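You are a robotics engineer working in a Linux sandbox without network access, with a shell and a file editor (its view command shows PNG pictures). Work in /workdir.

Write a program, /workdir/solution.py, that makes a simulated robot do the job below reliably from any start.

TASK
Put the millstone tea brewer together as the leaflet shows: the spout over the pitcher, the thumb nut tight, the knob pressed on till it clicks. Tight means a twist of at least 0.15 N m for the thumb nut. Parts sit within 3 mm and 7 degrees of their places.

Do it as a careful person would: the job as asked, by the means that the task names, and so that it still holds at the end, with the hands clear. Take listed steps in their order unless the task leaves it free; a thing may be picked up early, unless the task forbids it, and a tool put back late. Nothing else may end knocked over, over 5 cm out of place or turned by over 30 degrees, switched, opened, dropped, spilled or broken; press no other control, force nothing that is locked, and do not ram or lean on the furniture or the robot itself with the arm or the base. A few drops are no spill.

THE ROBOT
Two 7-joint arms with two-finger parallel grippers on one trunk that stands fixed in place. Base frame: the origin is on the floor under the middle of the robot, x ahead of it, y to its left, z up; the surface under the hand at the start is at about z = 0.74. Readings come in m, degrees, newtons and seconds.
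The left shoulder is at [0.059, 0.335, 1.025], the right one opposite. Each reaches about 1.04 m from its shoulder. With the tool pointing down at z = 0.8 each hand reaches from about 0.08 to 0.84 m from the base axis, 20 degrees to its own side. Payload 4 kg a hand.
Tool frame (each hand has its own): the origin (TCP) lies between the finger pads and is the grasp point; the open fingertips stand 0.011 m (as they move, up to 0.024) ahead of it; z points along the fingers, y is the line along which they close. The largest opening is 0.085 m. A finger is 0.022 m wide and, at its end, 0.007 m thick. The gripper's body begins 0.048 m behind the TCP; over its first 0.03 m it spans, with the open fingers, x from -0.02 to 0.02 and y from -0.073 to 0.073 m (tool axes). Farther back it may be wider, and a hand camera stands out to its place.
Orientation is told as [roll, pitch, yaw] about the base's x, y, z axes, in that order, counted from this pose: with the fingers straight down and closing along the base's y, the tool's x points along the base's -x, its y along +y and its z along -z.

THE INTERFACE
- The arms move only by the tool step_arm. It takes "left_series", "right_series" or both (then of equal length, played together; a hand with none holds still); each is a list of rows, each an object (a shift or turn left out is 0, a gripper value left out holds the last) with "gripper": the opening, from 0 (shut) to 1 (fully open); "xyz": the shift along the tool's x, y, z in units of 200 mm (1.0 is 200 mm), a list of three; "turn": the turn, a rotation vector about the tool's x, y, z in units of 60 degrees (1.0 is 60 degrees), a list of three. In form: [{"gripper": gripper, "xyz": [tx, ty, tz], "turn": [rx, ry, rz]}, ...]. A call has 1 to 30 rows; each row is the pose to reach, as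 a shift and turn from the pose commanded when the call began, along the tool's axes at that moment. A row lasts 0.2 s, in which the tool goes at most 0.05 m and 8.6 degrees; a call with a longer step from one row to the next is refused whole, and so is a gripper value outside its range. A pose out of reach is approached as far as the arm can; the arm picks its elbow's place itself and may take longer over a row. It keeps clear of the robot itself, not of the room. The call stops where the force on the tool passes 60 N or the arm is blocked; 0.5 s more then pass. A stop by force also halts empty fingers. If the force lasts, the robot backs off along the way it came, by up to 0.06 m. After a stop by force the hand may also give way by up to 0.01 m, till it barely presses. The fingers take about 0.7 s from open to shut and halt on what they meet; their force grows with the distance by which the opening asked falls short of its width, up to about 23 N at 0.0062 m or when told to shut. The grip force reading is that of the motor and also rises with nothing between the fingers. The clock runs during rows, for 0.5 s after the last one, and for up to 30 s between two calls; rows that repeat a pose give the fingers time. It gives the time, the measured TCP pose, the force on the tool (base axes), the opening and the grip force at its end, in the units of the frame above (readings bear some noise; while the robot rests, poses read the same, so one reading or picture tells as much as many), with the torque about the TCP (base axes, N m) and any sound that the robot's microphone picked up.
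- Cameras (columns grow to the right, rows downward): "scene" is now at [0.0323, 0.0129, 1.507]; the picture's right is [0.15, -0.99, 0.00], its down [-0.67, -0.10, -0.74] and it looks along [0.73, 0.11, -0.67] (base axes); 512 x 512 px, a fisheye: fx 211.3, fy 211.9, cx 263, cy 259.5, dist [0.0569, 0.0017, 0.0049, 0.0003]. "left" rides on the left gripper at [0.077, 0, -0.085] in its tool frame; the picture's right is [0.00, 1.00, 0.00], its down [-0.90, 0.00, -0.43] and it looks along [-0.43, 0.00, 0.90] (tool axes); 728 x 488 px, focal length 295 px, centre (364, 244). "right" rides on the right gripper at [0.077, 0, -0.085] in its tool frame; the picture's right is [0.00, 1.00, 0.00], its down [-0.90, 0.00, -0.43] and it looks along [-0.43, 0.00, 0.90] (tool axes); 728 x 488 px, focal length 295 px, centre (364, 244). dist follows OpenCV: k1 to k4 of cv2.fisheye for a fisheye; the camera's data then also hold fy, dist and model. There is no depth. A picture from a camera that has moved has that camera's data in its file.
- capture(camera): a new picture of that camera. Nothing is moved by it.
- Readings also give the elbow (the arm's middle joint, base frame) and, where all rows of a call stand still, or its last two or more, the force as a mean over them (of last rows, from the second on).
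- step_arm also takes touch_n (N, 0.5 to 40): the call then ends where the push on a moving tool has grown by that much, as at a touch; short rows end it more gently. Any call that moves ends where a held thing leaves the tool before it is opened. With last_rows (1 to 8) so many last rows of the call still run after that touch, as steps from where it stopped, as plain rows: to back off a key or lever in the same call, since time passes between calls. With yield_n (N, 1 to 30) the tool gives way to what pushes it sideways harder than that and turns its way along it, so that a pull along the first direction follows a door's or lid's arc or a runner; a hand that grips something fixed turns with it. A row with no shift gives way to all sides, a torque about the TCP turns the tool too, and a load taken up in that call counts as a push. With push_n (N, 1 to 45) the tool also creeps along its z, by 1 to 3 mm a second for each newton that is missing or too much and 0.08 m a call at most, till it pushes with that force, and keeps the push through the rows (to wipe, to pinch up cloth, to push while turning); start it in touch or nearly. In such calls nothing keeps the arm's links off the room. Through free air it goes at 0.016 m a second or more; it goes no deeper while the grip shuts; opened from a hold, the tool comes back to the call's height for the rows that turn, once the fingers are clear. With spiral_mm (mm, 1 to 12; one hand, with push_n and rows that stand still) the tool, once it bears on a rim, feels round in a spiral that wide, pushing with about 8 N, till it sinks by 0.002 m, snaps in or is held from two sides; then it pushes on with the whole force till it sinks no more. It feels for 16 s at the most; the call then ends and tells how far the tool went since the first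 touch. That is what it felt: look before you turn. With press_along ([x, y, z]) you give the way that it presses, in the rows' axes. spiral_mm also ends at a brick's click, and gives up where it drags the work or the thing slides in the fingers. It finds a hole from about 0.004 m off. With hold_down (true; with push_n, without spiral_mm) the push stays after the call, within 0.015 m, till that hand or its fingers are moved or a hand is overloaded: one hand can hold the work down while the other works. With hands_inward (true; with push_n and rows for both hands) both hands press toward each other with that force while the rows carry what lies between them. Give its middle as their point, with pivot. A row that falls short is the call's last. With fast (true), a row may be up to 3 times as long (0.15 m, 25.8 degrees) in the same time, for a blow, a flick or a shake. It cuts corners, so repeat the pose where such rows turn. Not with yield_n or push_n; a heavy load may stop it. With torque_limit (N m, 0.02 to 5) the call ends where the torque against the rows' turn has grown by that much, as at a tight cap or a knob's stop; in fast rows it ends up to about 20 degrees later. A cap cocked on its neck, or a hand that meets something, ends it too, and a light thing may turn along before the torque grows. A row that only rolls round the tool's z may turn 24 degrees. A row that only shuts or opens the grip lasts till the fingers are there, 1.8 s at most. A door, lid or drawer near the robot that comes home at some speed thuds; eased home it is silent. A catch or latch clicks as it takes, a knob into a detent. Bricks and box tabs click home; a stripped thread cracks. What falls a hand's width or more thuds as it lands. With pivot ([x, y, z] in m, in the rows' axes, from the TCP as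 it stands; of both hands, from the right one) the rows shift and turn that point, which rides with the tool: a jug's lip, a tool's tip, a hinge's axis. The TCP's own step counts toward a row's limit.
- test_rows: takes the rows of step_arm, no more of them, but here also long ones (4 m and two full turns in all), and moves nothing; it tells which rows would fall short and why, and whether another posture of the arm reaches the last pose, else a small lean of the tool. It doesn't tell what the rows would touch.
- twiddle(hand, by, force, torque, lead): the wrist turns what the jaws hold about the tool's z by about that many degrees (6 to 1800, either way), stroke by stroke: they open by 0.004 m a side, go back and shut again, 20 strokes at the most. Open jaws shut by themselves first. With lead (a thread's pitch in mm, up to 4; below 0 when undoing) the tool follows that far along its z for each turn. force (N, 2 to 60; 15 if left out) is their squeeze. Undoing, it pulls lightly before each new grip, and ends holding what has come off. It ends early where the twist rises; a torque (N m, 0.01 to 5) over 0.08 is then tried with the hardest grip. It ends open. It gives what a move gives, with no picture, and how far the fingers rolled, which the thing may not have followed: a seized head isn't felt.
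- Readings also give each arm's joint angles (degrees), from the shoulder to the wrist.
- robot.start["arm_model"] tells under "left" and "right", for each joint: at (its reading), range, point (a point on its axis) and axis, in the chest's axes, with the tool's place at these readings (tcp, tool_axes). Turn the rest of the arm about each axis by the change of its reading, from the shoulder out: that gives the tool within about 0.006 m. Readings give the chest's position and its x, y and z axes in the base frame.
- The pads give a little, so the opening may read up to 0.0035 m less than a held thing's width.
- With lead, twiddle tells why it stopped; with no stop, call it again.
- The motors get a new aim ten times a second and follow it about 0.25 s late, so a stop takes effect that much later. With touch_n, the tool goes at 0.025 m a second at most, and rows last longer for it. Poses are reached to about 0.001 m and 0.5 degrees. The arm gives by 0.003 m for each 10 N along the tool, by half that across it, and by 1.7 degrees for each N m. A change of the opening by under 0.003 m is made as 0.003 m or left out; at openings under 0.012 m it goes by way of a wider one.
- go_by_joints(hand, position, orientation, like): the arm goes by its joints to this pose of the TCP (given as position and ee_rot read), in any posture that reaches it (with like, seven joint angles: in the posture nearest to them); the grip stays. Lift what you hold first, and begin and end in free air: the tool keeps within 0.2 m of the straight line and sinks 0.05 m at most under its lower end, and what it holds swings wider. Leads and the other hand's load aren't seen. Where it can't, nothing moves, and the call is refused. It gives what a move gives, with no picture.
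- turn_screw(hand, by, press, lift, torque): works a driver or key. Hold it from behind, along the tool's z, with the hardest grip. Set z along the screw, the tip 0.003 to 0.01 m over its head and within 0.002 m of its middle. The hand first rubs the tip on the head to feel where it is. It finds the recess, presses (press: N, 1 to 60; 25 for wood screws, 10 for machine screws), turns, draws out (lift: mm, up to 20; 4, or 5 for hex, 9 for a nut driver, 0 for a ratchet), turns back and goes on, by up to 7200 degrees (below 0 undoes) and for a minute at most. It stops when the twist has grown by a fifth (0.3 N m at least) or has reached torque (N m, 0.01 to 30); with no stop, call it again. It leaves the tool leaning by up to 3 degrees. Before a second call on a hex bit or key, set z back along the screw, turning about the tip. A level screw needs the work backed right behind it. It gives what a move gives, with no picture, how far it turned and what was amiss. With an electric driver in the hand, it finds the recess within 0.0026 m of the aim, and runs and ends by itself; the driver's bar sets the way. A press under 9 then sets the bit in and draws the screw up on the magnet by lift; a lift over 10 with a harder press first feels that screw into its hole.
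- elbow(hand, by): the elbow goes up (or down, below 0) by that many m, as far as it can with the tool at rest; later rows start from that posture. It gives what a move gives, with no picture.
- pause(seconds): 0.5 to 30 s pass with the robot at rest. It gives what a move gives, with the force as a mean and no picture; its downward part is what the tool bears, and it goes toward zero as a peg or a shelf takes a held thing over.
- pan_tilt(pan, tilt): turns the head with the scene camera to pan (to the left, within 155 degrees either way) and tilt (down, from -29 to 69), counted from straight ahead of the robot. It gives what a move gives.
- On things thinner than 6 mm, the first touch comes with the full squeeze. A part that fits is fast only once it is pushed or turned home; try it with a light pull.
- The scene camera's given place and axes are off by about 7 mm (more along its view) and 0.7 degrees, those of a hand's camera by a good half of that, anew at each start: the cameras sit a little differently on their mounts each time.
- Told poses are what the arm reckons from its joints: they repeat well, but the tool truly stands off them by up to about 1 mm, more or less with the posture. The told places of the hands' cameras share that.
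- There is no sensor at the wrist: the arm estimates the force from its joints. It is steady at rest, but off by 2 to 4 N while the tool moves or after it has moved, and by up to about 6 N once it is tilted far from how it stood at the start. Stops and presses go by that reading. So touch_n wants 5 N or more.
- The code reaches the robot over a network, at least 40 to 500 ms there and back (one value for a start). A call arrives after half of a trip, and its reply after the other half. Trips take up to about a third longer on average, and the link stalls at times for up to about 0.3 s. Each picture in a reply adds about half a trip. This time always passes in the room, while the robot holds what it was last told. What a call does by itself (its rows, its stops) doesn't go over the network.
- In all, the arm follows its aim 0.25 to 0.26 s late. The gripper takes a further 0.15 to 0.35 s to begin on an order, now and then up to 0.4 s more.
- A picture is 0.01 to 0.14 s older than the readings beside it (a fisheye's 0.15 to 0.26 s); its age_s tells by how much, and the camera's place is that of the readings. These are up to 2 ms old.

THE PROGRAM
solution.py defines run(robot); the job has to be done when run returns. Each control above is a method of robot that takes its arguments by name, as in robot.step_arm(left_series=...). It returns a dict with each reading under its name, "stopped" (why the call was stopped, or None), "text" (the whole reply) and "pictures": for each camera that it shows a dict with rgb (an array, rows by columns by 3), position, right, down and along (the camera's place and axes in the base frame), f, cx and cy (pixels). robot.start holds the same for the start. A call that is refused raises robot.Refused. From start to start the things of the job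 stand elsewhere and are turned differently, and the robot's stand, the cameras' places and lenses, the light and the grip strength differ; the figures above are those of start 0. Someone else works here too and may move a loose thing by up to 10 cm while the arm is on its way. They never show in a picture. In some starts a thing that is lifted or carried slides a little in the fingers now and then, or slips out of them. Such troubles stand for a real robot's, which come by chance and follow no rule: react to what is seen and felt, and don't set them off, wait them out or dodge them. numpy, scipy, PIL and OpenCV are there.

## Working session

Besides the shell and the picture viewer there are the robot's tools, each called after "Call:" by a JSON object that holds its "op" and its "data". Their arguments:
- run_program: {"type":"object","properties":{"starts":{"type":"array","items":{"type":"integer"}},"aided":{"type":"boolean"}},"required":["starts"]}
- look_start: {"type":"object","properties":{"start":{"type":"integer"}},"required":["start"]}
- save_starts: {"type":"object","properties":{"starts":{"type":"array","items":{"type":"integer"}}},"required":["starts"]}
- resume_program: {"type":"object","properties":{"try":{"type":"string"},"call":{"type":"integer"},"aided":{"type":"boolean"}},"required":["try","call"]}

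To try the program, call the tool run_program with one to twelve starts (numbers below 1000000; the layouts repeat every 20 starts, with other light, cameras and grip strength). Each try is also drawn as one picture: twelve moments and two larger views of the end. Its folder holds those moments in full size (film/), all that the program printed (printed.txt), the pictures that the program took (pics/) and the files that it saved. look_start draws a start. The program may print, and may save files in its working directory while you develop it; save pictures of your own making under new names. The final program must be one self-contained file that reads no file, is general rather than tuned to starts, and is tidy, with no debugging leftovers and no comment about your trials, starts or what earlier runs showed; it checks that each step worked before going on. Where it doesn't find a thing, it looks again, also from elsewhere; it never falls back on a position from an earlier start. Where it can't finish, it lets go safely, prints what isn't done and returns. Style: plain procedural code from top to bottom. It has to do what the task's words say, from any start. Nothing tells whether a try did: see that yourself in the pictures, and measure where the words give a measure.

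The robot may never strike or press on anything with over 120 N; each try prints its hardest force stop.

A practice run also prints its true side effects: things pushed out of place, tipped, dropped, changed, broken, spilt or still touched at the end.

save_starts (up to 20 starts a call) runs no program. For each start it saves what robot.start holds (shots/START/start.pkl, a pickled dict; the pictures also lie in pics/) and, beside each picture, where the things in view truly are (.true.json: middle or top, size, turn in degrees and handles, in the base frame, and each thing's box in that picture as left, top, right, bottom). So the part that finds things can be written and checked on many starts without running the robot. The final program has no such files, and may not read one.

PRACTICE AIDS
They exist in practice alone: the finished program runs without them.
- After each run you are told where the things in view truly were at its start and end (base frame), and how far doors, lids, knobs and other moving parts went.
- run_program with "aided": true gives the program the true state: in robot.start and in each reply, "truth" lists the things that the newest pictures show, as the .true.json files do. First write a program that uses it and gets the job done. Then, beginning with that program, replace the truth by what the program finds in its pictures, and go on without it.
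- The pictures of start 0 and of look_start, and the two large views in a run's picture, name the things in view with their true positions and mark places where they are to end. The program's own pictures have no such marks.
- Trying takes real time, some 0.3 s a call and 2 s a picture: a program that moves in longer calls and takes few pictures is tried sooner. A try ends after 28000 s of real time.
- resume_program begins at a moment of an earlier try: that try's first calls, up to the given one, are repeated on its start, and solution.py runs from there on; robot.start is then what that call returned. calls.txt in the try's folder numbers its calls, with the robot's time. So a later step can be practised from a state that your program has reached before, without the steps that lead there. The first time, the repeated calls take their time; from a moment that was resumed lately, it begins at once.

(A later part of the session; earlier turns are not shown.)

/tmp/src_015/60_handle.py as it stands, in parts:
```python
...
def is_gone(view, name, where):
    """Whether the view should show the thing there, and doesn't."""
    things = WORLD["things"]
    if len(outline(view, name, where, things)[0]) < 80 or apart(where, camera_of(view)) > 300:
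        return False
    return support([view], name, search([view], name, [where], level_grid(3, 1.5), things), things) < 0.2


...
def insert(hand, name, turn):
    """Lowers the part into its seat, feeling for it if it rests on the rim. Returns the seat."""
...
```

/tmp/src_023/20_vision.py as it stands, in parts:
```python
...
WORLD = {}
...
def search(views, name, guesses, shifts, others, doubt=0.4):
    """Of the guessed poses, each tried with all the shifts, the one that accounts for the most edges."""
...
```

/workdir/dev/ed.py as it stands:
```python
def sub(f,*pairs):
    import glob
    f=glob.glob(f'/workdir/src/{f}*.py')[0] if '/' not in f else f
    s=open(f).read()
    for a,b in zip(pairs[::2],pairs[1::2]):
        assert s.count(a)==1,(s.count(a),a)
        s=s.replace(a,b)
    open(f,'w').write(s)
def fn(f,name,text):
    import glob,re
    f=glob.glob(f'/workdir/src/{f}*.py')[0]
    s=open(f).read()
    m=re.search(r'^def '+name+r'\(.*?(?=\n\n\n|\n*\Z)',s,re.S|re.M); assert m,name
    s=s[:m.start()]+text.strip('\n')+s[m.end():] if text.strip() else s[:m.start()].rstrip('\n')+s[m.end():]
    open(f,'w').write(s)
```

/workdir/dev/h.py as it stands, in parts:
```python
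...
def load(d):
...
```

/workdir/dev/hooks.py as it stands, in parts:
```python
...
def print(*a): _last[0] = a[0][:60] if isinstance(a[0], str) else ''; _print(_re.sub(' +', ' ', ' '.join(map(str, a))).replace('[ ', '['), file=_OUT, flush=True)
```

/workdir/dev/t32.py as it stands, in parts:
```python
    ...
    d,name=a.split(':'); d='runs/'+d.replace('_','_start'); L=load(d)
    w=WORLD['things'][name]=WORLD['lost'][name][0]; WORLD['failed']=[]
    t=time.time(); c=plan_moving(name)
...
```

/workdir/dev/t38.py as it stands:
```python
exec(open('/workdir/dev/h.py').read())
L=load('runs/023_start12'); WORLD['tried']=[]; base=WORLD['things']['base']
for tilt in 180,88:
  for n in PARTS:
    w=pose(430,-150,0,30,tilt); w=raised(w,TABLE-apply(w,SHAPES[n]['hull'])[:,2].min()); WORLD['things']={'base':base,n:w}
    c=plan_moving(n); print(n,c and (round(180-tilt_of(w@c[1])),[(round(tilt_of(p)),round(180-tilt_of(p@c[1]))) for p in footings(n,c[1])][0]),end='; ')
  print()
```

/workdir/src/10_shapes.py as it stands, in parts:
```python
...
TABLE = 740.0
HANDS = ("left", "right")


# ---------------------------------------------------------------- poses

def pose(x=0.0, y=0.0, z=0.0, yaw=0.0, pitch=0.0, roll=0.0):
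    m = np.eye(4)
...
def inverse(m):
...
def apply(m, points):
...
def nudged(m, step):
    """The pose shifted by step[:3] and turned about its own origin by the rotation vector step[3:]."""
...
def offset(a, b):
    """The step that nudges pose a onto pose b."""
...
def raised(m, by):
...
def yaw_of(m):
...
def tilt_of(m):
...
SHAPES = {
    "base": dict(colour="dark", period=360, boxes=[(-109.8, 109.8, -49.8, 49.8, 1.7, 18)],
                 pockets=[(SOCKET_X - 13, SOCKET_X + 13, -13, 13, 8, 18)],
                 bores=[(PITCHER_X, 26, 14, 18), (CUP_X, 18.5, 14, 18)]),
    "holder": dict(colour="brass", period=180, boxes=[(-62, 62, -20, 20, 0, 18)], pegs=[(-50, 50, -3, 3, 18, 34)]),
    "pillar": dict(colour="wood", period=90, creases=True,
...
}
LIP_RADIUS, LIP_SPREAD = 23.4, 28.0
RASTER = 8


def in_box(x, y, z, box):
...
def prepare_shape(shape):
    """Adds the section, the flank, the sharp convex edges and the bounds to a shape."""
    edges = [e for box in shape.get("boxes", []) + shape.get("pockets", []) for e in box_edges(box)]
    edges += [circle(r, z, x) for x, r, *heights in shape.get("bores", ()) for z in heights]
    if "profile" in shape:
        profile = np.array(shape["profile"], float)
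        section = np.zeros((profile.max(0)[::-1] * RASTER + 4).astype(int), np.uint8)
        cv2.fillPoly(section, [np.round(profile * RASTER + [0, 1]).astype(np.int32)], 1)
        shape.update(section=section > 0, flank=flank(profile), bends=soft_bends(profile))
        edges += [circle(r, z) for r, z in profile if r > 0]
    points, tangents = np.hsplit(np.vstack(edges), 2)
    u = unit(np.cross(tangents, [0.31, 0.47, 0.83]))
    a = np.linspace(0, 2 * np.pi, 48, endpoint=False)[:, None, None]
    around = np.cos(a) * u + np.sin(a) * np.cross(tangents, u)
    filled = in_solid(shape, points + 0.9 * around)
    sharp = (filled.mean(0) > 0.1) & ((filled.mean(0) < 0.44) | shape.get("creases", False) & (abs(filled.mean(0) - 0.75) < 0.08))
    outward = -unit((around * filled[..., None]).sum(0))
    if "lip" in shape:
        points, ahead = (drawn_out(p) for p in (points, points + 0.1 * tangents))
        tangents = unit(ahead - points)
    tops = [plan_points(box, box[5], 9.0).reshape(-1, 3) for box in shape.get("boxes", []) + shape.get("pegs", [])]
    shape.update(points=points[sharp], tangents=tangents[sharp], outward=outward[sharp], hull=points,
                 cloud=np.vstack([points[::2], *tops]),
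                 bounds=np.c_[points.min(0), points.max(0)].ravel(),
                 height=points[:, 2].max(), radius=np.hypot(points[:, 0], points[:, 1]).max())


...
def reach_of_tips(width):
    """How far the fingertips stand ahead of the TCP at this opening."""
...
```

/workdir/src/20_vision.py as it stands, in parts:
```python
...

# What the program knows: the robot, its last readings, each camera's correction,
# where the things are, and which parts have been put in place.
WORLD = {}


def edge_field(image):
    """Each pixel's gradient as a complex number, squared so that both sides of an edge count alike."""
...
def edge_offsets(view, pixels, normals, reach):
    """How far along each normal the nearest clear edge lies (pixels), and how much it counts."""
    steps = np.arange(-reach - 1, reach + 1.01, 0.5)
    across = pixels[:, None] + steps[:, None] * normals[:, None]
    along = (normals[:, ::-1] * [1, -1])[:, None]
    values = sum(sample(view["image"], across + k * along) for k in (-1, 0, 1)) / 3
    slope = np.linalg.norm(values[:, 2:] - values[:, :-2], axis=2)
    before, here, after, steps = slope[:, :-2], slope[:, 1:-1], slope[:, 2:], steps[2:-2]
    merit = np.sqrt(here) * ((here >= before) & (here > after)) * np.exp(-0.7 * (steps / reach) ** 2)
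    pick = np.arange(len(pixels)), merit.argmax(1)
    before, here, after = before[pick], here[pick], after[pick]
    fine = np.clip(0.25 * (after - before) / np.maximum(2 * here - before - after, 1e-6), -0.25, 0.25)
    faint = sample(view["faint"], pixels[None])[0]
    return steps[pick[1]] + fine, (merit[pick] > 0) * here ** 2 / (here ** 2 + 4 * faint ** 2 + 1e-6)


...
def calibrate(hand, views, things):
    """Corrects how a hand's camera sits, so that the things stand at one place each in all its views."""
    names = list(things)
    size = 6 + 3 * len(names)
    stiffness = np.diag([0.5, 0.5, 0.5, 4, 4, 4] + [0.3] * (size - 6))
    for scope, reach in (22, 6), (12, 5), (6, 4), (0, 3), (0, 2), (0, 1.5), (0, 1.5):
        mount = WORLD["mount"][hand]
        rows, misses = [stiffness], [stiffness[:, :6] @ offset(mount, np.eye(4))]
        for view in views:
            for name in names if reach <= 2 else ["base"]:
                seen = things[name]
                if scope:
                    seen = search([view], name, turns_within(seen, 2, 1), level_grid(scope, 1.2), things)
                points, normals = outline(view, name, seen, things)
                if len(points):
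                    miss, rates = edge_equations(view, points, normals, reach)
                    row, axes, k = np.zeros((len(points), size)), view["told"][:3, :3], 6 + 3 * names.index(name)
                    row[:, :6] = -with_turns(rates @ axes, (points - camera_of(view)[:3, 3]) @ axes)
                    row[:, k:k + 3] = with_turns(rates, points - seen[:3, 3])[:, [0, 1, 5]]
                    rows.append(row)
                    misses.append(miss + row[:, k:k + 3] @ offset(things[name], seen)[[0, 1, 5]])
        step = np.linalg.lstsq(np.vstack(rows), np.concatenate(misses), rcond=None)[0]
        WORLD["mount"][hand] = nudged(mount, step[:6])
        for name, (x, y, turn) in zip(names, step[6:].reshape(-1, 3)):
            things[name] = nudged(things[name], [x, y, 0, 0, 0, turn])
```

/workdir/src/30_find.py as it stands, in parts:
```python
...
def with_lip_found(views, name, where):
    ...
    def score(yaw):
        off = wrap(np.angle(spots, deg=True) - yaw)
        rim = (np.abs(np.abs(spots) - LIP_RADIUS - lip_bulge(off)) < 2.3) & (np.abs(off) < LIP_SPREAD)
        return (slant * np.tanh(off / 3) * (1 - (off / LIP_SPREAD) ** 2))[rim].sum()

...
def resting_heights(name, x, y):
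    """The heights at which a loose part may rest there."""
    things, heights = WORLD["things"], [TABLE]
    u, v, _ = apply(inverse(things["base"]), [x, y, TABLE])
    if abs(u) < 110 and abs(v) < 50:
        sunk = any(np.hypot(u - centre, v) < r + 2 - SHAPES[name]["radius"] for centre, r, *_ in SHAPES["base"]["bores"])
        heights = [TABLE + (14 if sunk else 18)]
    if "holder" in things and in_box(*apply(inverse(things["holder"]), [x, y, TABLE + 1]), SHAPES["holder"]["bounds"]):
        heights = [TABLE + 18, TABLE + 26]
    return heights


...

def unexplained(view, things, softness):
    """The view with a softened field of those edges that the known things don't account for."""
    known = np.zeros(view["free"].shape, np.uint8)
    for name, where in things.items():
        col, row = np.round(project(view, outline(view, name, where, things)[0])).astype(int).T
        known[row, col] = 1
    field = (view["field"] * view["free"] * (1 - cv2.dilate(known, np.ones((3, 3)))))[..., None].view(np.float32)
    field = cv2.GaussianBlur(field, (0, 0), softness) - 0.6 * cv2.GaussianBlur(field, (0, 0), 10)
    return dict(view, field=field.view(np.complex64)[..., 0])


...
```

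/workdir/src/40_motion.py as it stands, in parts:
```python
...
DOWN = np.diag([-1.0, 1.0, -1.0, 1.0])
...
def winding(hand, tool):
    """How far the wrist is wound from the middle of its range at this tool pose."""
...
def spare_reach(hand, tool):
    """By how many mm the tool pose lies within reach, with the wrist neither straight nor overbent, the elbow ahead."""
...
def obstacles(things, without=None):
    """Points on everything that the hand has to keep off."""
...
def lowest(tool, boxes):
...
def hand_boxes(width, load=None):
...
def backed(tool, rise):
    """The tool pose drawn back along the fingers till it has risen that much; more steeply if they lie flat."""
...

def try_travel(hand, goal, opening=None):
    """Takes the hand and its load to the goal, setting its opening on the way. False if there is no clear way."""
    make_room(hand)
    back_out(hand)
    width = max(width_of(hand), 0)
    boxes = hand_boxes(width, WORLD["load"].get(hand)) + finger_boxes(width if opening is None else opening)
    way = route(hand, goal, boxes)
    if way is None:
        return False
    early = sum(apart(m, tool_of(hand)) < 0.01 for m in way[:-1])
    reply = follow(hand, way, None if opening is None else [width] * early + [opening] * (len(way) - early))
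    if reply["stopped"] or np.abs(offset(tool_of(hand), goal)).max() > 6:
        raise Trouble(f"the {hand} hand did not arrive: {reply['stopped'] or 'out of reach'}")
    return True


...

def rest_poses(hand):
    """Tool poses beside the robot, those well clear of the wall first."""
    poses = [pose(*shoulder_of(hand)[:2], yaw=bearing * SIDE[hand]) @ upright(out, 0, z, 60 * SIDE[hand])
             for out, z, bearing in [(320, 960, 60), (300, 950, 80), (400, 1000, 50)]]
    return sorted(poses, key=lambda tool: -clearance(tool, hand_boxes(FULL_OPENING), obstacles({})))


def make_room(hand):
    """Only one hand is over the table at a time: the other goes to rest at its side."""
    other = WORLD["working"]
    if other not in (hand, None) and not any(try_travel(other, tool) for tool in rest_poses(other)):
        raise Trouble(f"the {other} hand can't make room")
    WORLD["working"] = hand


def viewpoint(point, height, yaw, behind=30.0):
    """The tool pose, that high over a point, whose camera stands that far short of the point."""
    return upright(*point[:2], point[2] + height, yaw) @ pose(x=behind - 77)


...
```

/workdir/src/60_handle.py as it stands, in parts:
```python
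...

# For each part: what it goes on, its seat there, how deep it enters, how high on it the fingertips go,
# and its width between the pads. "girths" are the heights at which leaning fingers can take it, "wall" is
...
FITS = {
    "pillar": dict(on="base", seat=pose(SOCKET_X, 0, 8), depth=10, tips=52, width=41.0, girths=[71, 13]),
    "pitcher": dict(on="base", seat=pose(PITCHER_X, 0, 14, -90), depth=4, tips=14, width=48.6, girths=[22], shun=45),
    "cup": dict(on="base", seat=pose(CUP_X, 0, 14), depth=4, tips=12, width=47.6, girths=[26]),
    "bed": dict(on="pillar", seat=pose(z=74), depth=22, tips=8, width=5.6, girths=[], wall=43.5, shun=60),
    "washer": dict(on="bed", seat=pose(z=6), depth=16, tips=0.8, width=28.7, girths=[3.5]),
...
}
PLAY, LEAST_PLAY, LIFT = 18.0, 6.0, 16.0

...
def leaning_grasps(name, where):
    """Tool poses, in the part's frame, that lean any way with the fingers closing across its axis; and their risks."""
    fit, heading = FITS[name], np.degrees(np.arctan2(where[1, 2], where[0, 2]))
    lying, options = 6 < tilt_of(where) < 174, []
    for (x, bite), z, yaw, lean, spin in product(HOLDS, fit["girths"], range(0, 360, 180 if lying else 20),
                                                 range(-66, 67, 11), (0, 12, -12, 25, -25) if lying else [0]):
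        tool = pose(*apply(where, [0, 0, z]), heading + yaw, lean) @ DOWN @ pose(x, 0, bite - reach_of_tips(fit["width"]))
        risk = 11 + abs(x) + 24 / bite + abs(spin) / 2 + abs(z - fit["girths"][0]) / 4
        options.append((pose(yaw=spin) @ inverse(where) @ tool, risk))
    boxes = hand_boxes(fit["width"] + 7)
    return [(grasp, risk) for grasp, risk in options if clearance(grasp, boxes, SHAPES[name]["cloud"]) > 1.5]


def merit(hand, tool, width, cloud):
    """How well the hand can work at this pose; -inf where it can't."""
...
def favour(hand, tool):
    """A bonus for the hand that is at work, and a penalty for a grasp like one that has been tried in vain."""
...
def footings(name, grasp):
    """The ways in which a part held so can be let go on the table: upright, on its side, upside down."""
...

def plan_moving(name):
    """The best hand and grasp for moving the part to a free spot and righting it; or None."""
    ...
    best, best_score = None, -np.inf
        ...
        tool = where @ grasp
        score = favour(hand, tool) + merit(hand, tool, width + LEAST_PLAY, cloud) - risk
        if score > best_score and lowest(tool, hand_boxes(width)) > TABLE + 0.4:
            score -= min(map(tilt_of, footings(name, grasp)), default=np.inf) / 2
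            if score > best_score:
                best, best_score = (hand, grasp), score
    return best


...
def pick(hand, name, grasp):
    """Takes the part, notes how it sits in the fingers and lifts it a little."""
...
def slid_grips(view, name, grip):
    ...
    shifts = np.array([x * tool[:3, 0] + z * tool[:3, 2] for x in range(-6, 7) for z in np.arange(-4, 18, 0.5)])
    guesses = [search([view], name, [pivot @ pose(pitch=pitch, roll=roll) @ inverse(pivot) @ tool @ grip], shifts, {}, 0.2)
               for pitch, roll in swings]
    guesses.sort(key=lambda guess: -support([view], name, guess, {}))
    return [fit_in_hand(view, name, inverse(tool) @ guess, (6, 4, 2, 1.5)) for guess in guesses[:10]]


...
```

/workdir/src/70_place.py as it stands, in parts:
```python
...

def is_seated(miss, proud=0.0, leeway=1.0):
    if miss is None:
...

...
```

```bash
cd /workdir && cat > dev/t39.py <<'E'
exec(open('/workdir/dev/h.py').read())
from collections import Counter
L=load('runs/023_start12'); WORLD['tried']=[]; base=WORLD['things']['base']
print(base[:3,3],yaw_of(base))
for n in ('handle','knob'):
    w=pose(430,-150,0,30,88); w=raised(w,TABLE-apply(w,SHAPES[n]['hull'])[:,2].min()); WORLD['things']={'base':base,n:w}
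    cloud=obstacles(WORLD['things'],n); width=FITS[n]['width']; C=Counter()
    for hand,(g,risk) in product(HANDS,leaning_grasps(n,w)):
        tool=w@g; boxes=hand_boxes(width+6)
        why='ok'
        if min(spare_reach(hand,tool),spare_reach(hand,backed(tool,70)))<0: why='reach'
        elif abs(winding(hand,tool))>160: why='wound'
        elif lowest(tool,boxes)<TABLE+.5: why='low'
        elif merit(hand,tool,width+6,cloud)==-np.inf: why='room'
        elif lowest(tool,hand_boxes(width))<=TABLE+.4: why='low2'
        elif not footings(n,g): why='foot'
        C[why]+=1
    print(n,C)
E
python3 dev/t39.py
```

```text
[443.43 -19.27 740.  ] -88.25674623472665
handle Counter({'reach': 1050, 'low': 706, 'wound': 171, 'room': 153})
knob Counter({'reach': 1014, 'low': 631, 'room': 260, 'wound': 175})
```

```bash
cd /workdir && sed -i 's/pose(430,-150,0,30,tilt)/pose(400,-230,0,-60,tilt)/' dev/t38.py && time python3 dev/t38.py; sed -i "s/WORLD\['failed'\]=\[\]/WORLD['tried']=[]/" dev/t32.py; python3 dev/t32.py 022_0:bowl 022_1:knob 022_2:nut 022_3:washer 022_7:pillar 022_10:washer 022_11:handle
```

```text
pillar (44, (85, 51)); pitcher (33, (85, 62)); cup (0, (180, 0)); bed None; washer None; nut (55, (85, 40)); bowl (22, (85, 73)); basket (44, (85, 51)); lid (22, (85, 73)); handle (33, (85, 62)); knob (55, (85, 40)); 
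pillar (22, (0, 66)); pitcher (33, (0, 55)); cup (22, (0, 66)); bed None; washer (33, (0, 55)); nut (33, (0, 55)); bowl (33, (0, 55)); basket (22, (0, 66)); lid (33, (0, 55)); handle (22, (0, 66)); knob (33, (0, 55)); 
022_0:bowl left lean 35 roll -11 pad [15.84  0.   -7.75] [85] play 15 -> [389. -31. 770.] 85 13 5 3
022_1:knob left lean 0 roll 0 pad [-0.  0. -4.] [85] play 18 -> [344. 167. 749.] 85 3 1 7
022_2:nut right lean 22 roll -7 pad [-3.  0. -3.] [0] play 6 -> [480.   8. 740.] 0 5 2 4
022_3:washer right lean 33 roll 0 pad [ 8.5  0.  -1.5] [0, 85] play 7 -> [345. 289. 740.] 0 33 3 4
022_7:pillar left lean 11 roll 0 pad [  0.   0. -10.] [85] play 18 -> [482. 146. 760.] 85 34 6 2
022_10:washer right lean 22 roll 0 pad [-8.5 -0.  -1.5] [0] play 6 -> [483. 193. 740.] 0 22 3 4
022_11:handle right lean 25 roll 12 pad [ 8.5  0.  -1.5] [0, 85] play 18 -> [540.  40. 740.] 0 66 1 6
real	0m44.557s
user	0m44.653s
sys	0m0.060s
```

```bash
cd /workdir && cat > dev/final.sh <<'E'
#!/bin/bash
cd /workdir; cat src/*.py | grep -v -E '^\s*(dbg|mark)\(' > ${1:-solution.py} && python3 dev/lint.py ${1:-solution.py}
E
chmod +x dev/final.sh
cat > dev/lint.py <<'E'
import ast,sys,builtins,re
src=open(sys.argv[1]).read(); T=ast.parse(src); defs={}
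for n in T.body:
    if isinstance(n,(ast.FunctionDef,ast.ClassDef)):
        if n.name in defs: print('dup',n.name)
        defs[n.name]=n.lineno
    elif isinstance(n,ast.Assign):
        for t in n.targets:
            for x in ast.walk(t):
                if isinstance(x,ast.Name): defs[x.id]=n.lineno
    elif isinstance(n,(ast.Import,ast.ImportFrom)):
        for a in n.names: defs[a.asname or a.name]=n.lineno
used=set()
for n in T.body:
    loc={x.id for x in ast.walk(n) if isinstance(x,ast.Name) and isinstance(x.ctx,ast.Store)} if isinstance(n,ast.FunctionDef) else set()
    args={x.arg for x in ast.walk(n) if isinstance(x,ast.arg)}
    inner={x.name for x in ast.walk(n) if isinstance(x,(ast.FunctionDef,ast.ExceptHandler)) and x is not n}
    loads={x.id for x in ast.walk(n) if isinstance(x,ast.Name) and isinstance(x.ctx,ast.Load)}
    for u in (loc|args)-loads-{'_'}: print('unused local',getattr(n,'name',''),u)
    for u in (loc|args|inner)&set(defs): print('shadows',getattr(n,'name',''),u)
    for u in loads-loc-args-inner:
        used.add(u)
        if u in defs:
            if defs[u]>n.lineno: print('before def',getattr(n,'name',n.lineno),u)
        elif not hasattr(builtins,u): print('UNDEFINED',getattr(n,'name',n.lineno),u)
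print('unused',set(defs)-used-{'run'})
for i,l in enumerate(src.split('\n'),1):
    if len(l)>120: print('long',i,l.strip()[:70])
print(len(src.split('\n')),'lines')
E
dev/final.sh /tmp/final.py
```

```text
before def prepare_shape drawn_out
before def make_view project
shadows edge_offsets merit
shadows edge_offsets pick
shadows calibrate mount
before def find_fallen obstacles
before def try_travel make_room
before def find_in_seat misfit
before def find_in_seat FITS
before def seek confirm
before def plan_mounting favour
unused set()
long 212 sharp = (filled.mean(0) > 0.1) & ((filled.mean(0) < 0.44) | shape.get(
long 686 sunk = any(np.hypot(u - centre, v) < r + 2 - SHAPES[name]["radius"] fo
long 1371 tool = pose(*apply(where, [0, 0, z]), heading + yaw, lean) @ DOWN @ po
long 1559 guesses = [search([view], name, [pivot @ pose(pitch=pitch, roll=roll) 
1862 lines
```

```bash
cd /workdir && cp -r src /tmp/src_024a && cat >> dev/ed.py <<'E'
def cut(f,name):
    import glob,re
    p=glob.glob(f'/workdir/src/{f}*.py')[0]; s=open(p).read()
    m=re.search(r'^def '+name+r'\(.*?(?=\n\n\n|\n*\Z)',s,re.S|re.M); assert m,name
    rest=s[m.end():]
    open(p,'w').write(s[:m.start()]+rest.lstrip('\n') if rest.strip() else s[:m.start()].rstrip('\n')+'\n')
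    return m.group(0)
def put(f,before,text):
    import glob
    p=glob.glob(f'/workdir/src/{f}*.py')[0]; s=open(p).read()
    if before is None: s=s.rstrip('\n')+'\n\n\n'+text.strip('\n')+'\n'
    else:
        k=s.index('\ndef '+before+'(')+1; s=s[:k]+text.strip('\n')+'\n\n\n'+s[k:]
    open(p,'w').write(s)
E
cat > /tmp/e.py <<'E'
import sys,re; sys.path.insert(0,'/workdir/dev')
from ed import *
for n in 'lip_bulge','drawn_out': put('10','prepare_shape',cut('10',n))
for n in 'camera_of','project': put('20','make_view',cut('20',n))
put('30','unexplained',cut('40','obstacles'))
put('50','seek',cut('50','confirm'))
put('60','plan_mounting',cut('60','favour'))
for n in 'misfit','is_seated': put('30',None,cut('70',n))
put('30','misfit',cut('60','seat_of'))
s=open('/workdir/src/60_handle.py').read()
a=s.index('# For each part: what it goes on'); b=s.index('PLAY, LEAST_PLAY')
fits=s[a:b]; open('/workdir/src/60_handle.py','w').write(s[:a]+s[b:])
sub('10','LIP_RADIUS, LIP_SPREAD = 23.4, 28.0\nRASTER = 8\n','LIP_RADIUS, LIP_SPREAD = 23.4, 28.0\nRASTER = 8\n\n'+fits,
 'HANDS = ("left", "right")\n','''HANDS = ("left", "right")

# What the program knows: the robot, its last readings, each camera's correction,
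# where the things are, and which parts have been put in place.
WORLD = {}
''',
 '''    sharp = (filled.mean(0) > 0.1) & ((filled.mean(0) < 0.44) | shape.get("creases", False) & (abs(filled.mean(0) - 0.75) < 0.08))
''','''    share = filled.mean(0)
    sharp = (share > 0.1) & ((share < 0.44) | shape.get("creases", False) & (abs(share - 0.75) < 0.08))
''')
sub('20','''# What the program knows: the robot, its last readings, each camera's correction,
# where the things are, and which parts have been put in place.
WORLD = {}


''','',
'''    merit = np.sqrt(here)''','''    rating = np.sqrt(here)''',
'''    pick = np.arange(len(pixels)), merit.argmax(1)
    before, here, after = before[pick], here[pick], after[pick]''','''    best = np.arange(len(pixels)), rating.argmax(1)
    before, here, after = before[best], here[best], after[best]''',
'steps[pick[1]] + fine, (merit[pick] > 0)','steps[best[1]] + fine, (rating[best] > 0)',
'''        mount = WORLD["mount"][hand]
        rows, misses = [stiffness], [stiffness[:, :6] @ offset(mount, np.eye(4))]''','''        rows, misses = [stiffness], [stiffness[:, :6] @ offset(WORLD["mount"][hand], np.eye(4))]''',
'nudged(mount, step[:6])','nudged(WORLD["mount"][hand], step[:6])')
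sub('30','''        sunk = any(np.hypot(u - centre, v) < r + 2 - SHAPES[name]["radius"] for centre, r, *_ in SHAPES["base"]["bores"])
''','''        sunk = any(np.hypot(u - centre, v) < radius + 2 - SHAPES[name]["radius"]
                   for centre, radius, *_ in SHAPES["base"]["bores"])
''')
sub('60','''        tool = pose(*apply(where, [0, 0, z]), heading + yaw, lean) @ DOWN @ pose(x, 0, bite - reach_of_tips(fit["width"]))
''','''        pads = pose(*apply(where, [0, 0, z]), heading + yaw, lean) @ DOWN
        tool = pads @ pose(x, 0, bite - reach_of_tips(fit["width"]))
''','''    guesses = [search([view], name, [pivot @ pose(pitch=pitch, roll=roll) @ inverse(pivot) @ tool @ grip], shifts, {}, 0.2)
               for pitch, roll in swings]
''','''    swung = [pivot @ pose(pitch=pitch, roll=roll) @ inverse(pivot) @ tool @ grip for pitch, roll in swings]
    guesses = [search([view], name, [guess], shifts, {}, 0.2) for guess in swung]
''','''            score -= min(map(tilt_of, footings(name, grasp)), default=np.inf) / 2
''','''            score -= min((tilt_of(place) / 2 + flatness(place @ grasp) for place in footings(name, grasp)),
                         default=np.inf)
''','''        score = favour(hand, tool) + merit(hand, tool, width + LEAST_PLAY, cloud) - risk
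''','''        score = favour(hand, tool) + merit(hand, tool, width + LEAST_PLAY, cloud) - risk - flatness(tool)
''')
put('60','plan_moving','''
def flatness(tool):
    """A penalty for fingers that lean by more than 45 degrees."""
    return 0.6 * max(0, 135 - tilt_of(tool))
''')
t=cut('40','try_travel'); tv=cut('40','travel')
put('40','rest_poses',t.replace('def try_travel','def fly').replace('    make_room(hand)\n',''))
sub('40','any(try_travel(other, tool)','any(fly(other, tool)')
put('40','viewpoint','''
def try_travel(hand, goal, opening=None):
    make_room(hand)
    return fly(hand, goal, opening)
''')
put('40','viewpoint',tv)
E
python3 /tmp/e.py && dev/final.sh /tmp/final.py && python3 dev/t38.py
```

```text
unused set()
1874 lines
pillar (44, (85, 51)); pitcher (44, (85, 51)); cup (0, (180, 0)); bed None; washer None; nut (44, (85, 51)); bowl (44, (85, 51)); basket (44, (85, 51)); lid (44, (85, 51)); handle (44, (85, 51)); knob (55, (85, 40)); 
pillar (33, (0, 55)); pitcher (44, (0, 44)); cup (44, (0, 44)); bed None; washer (33, (0, 55)); nut (44, (0, 44)); bowl (44, (0, 44)); basket (44, (0, 44)); lid (44, (0, 44)); handle (44, (0, 44)); knob (44, (0, 44)); 
```

```bash
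cd /workdir && dev/final.sh && cp solution.py /tmp/final_024.py
```

```text
unused set()
1874 lines
```

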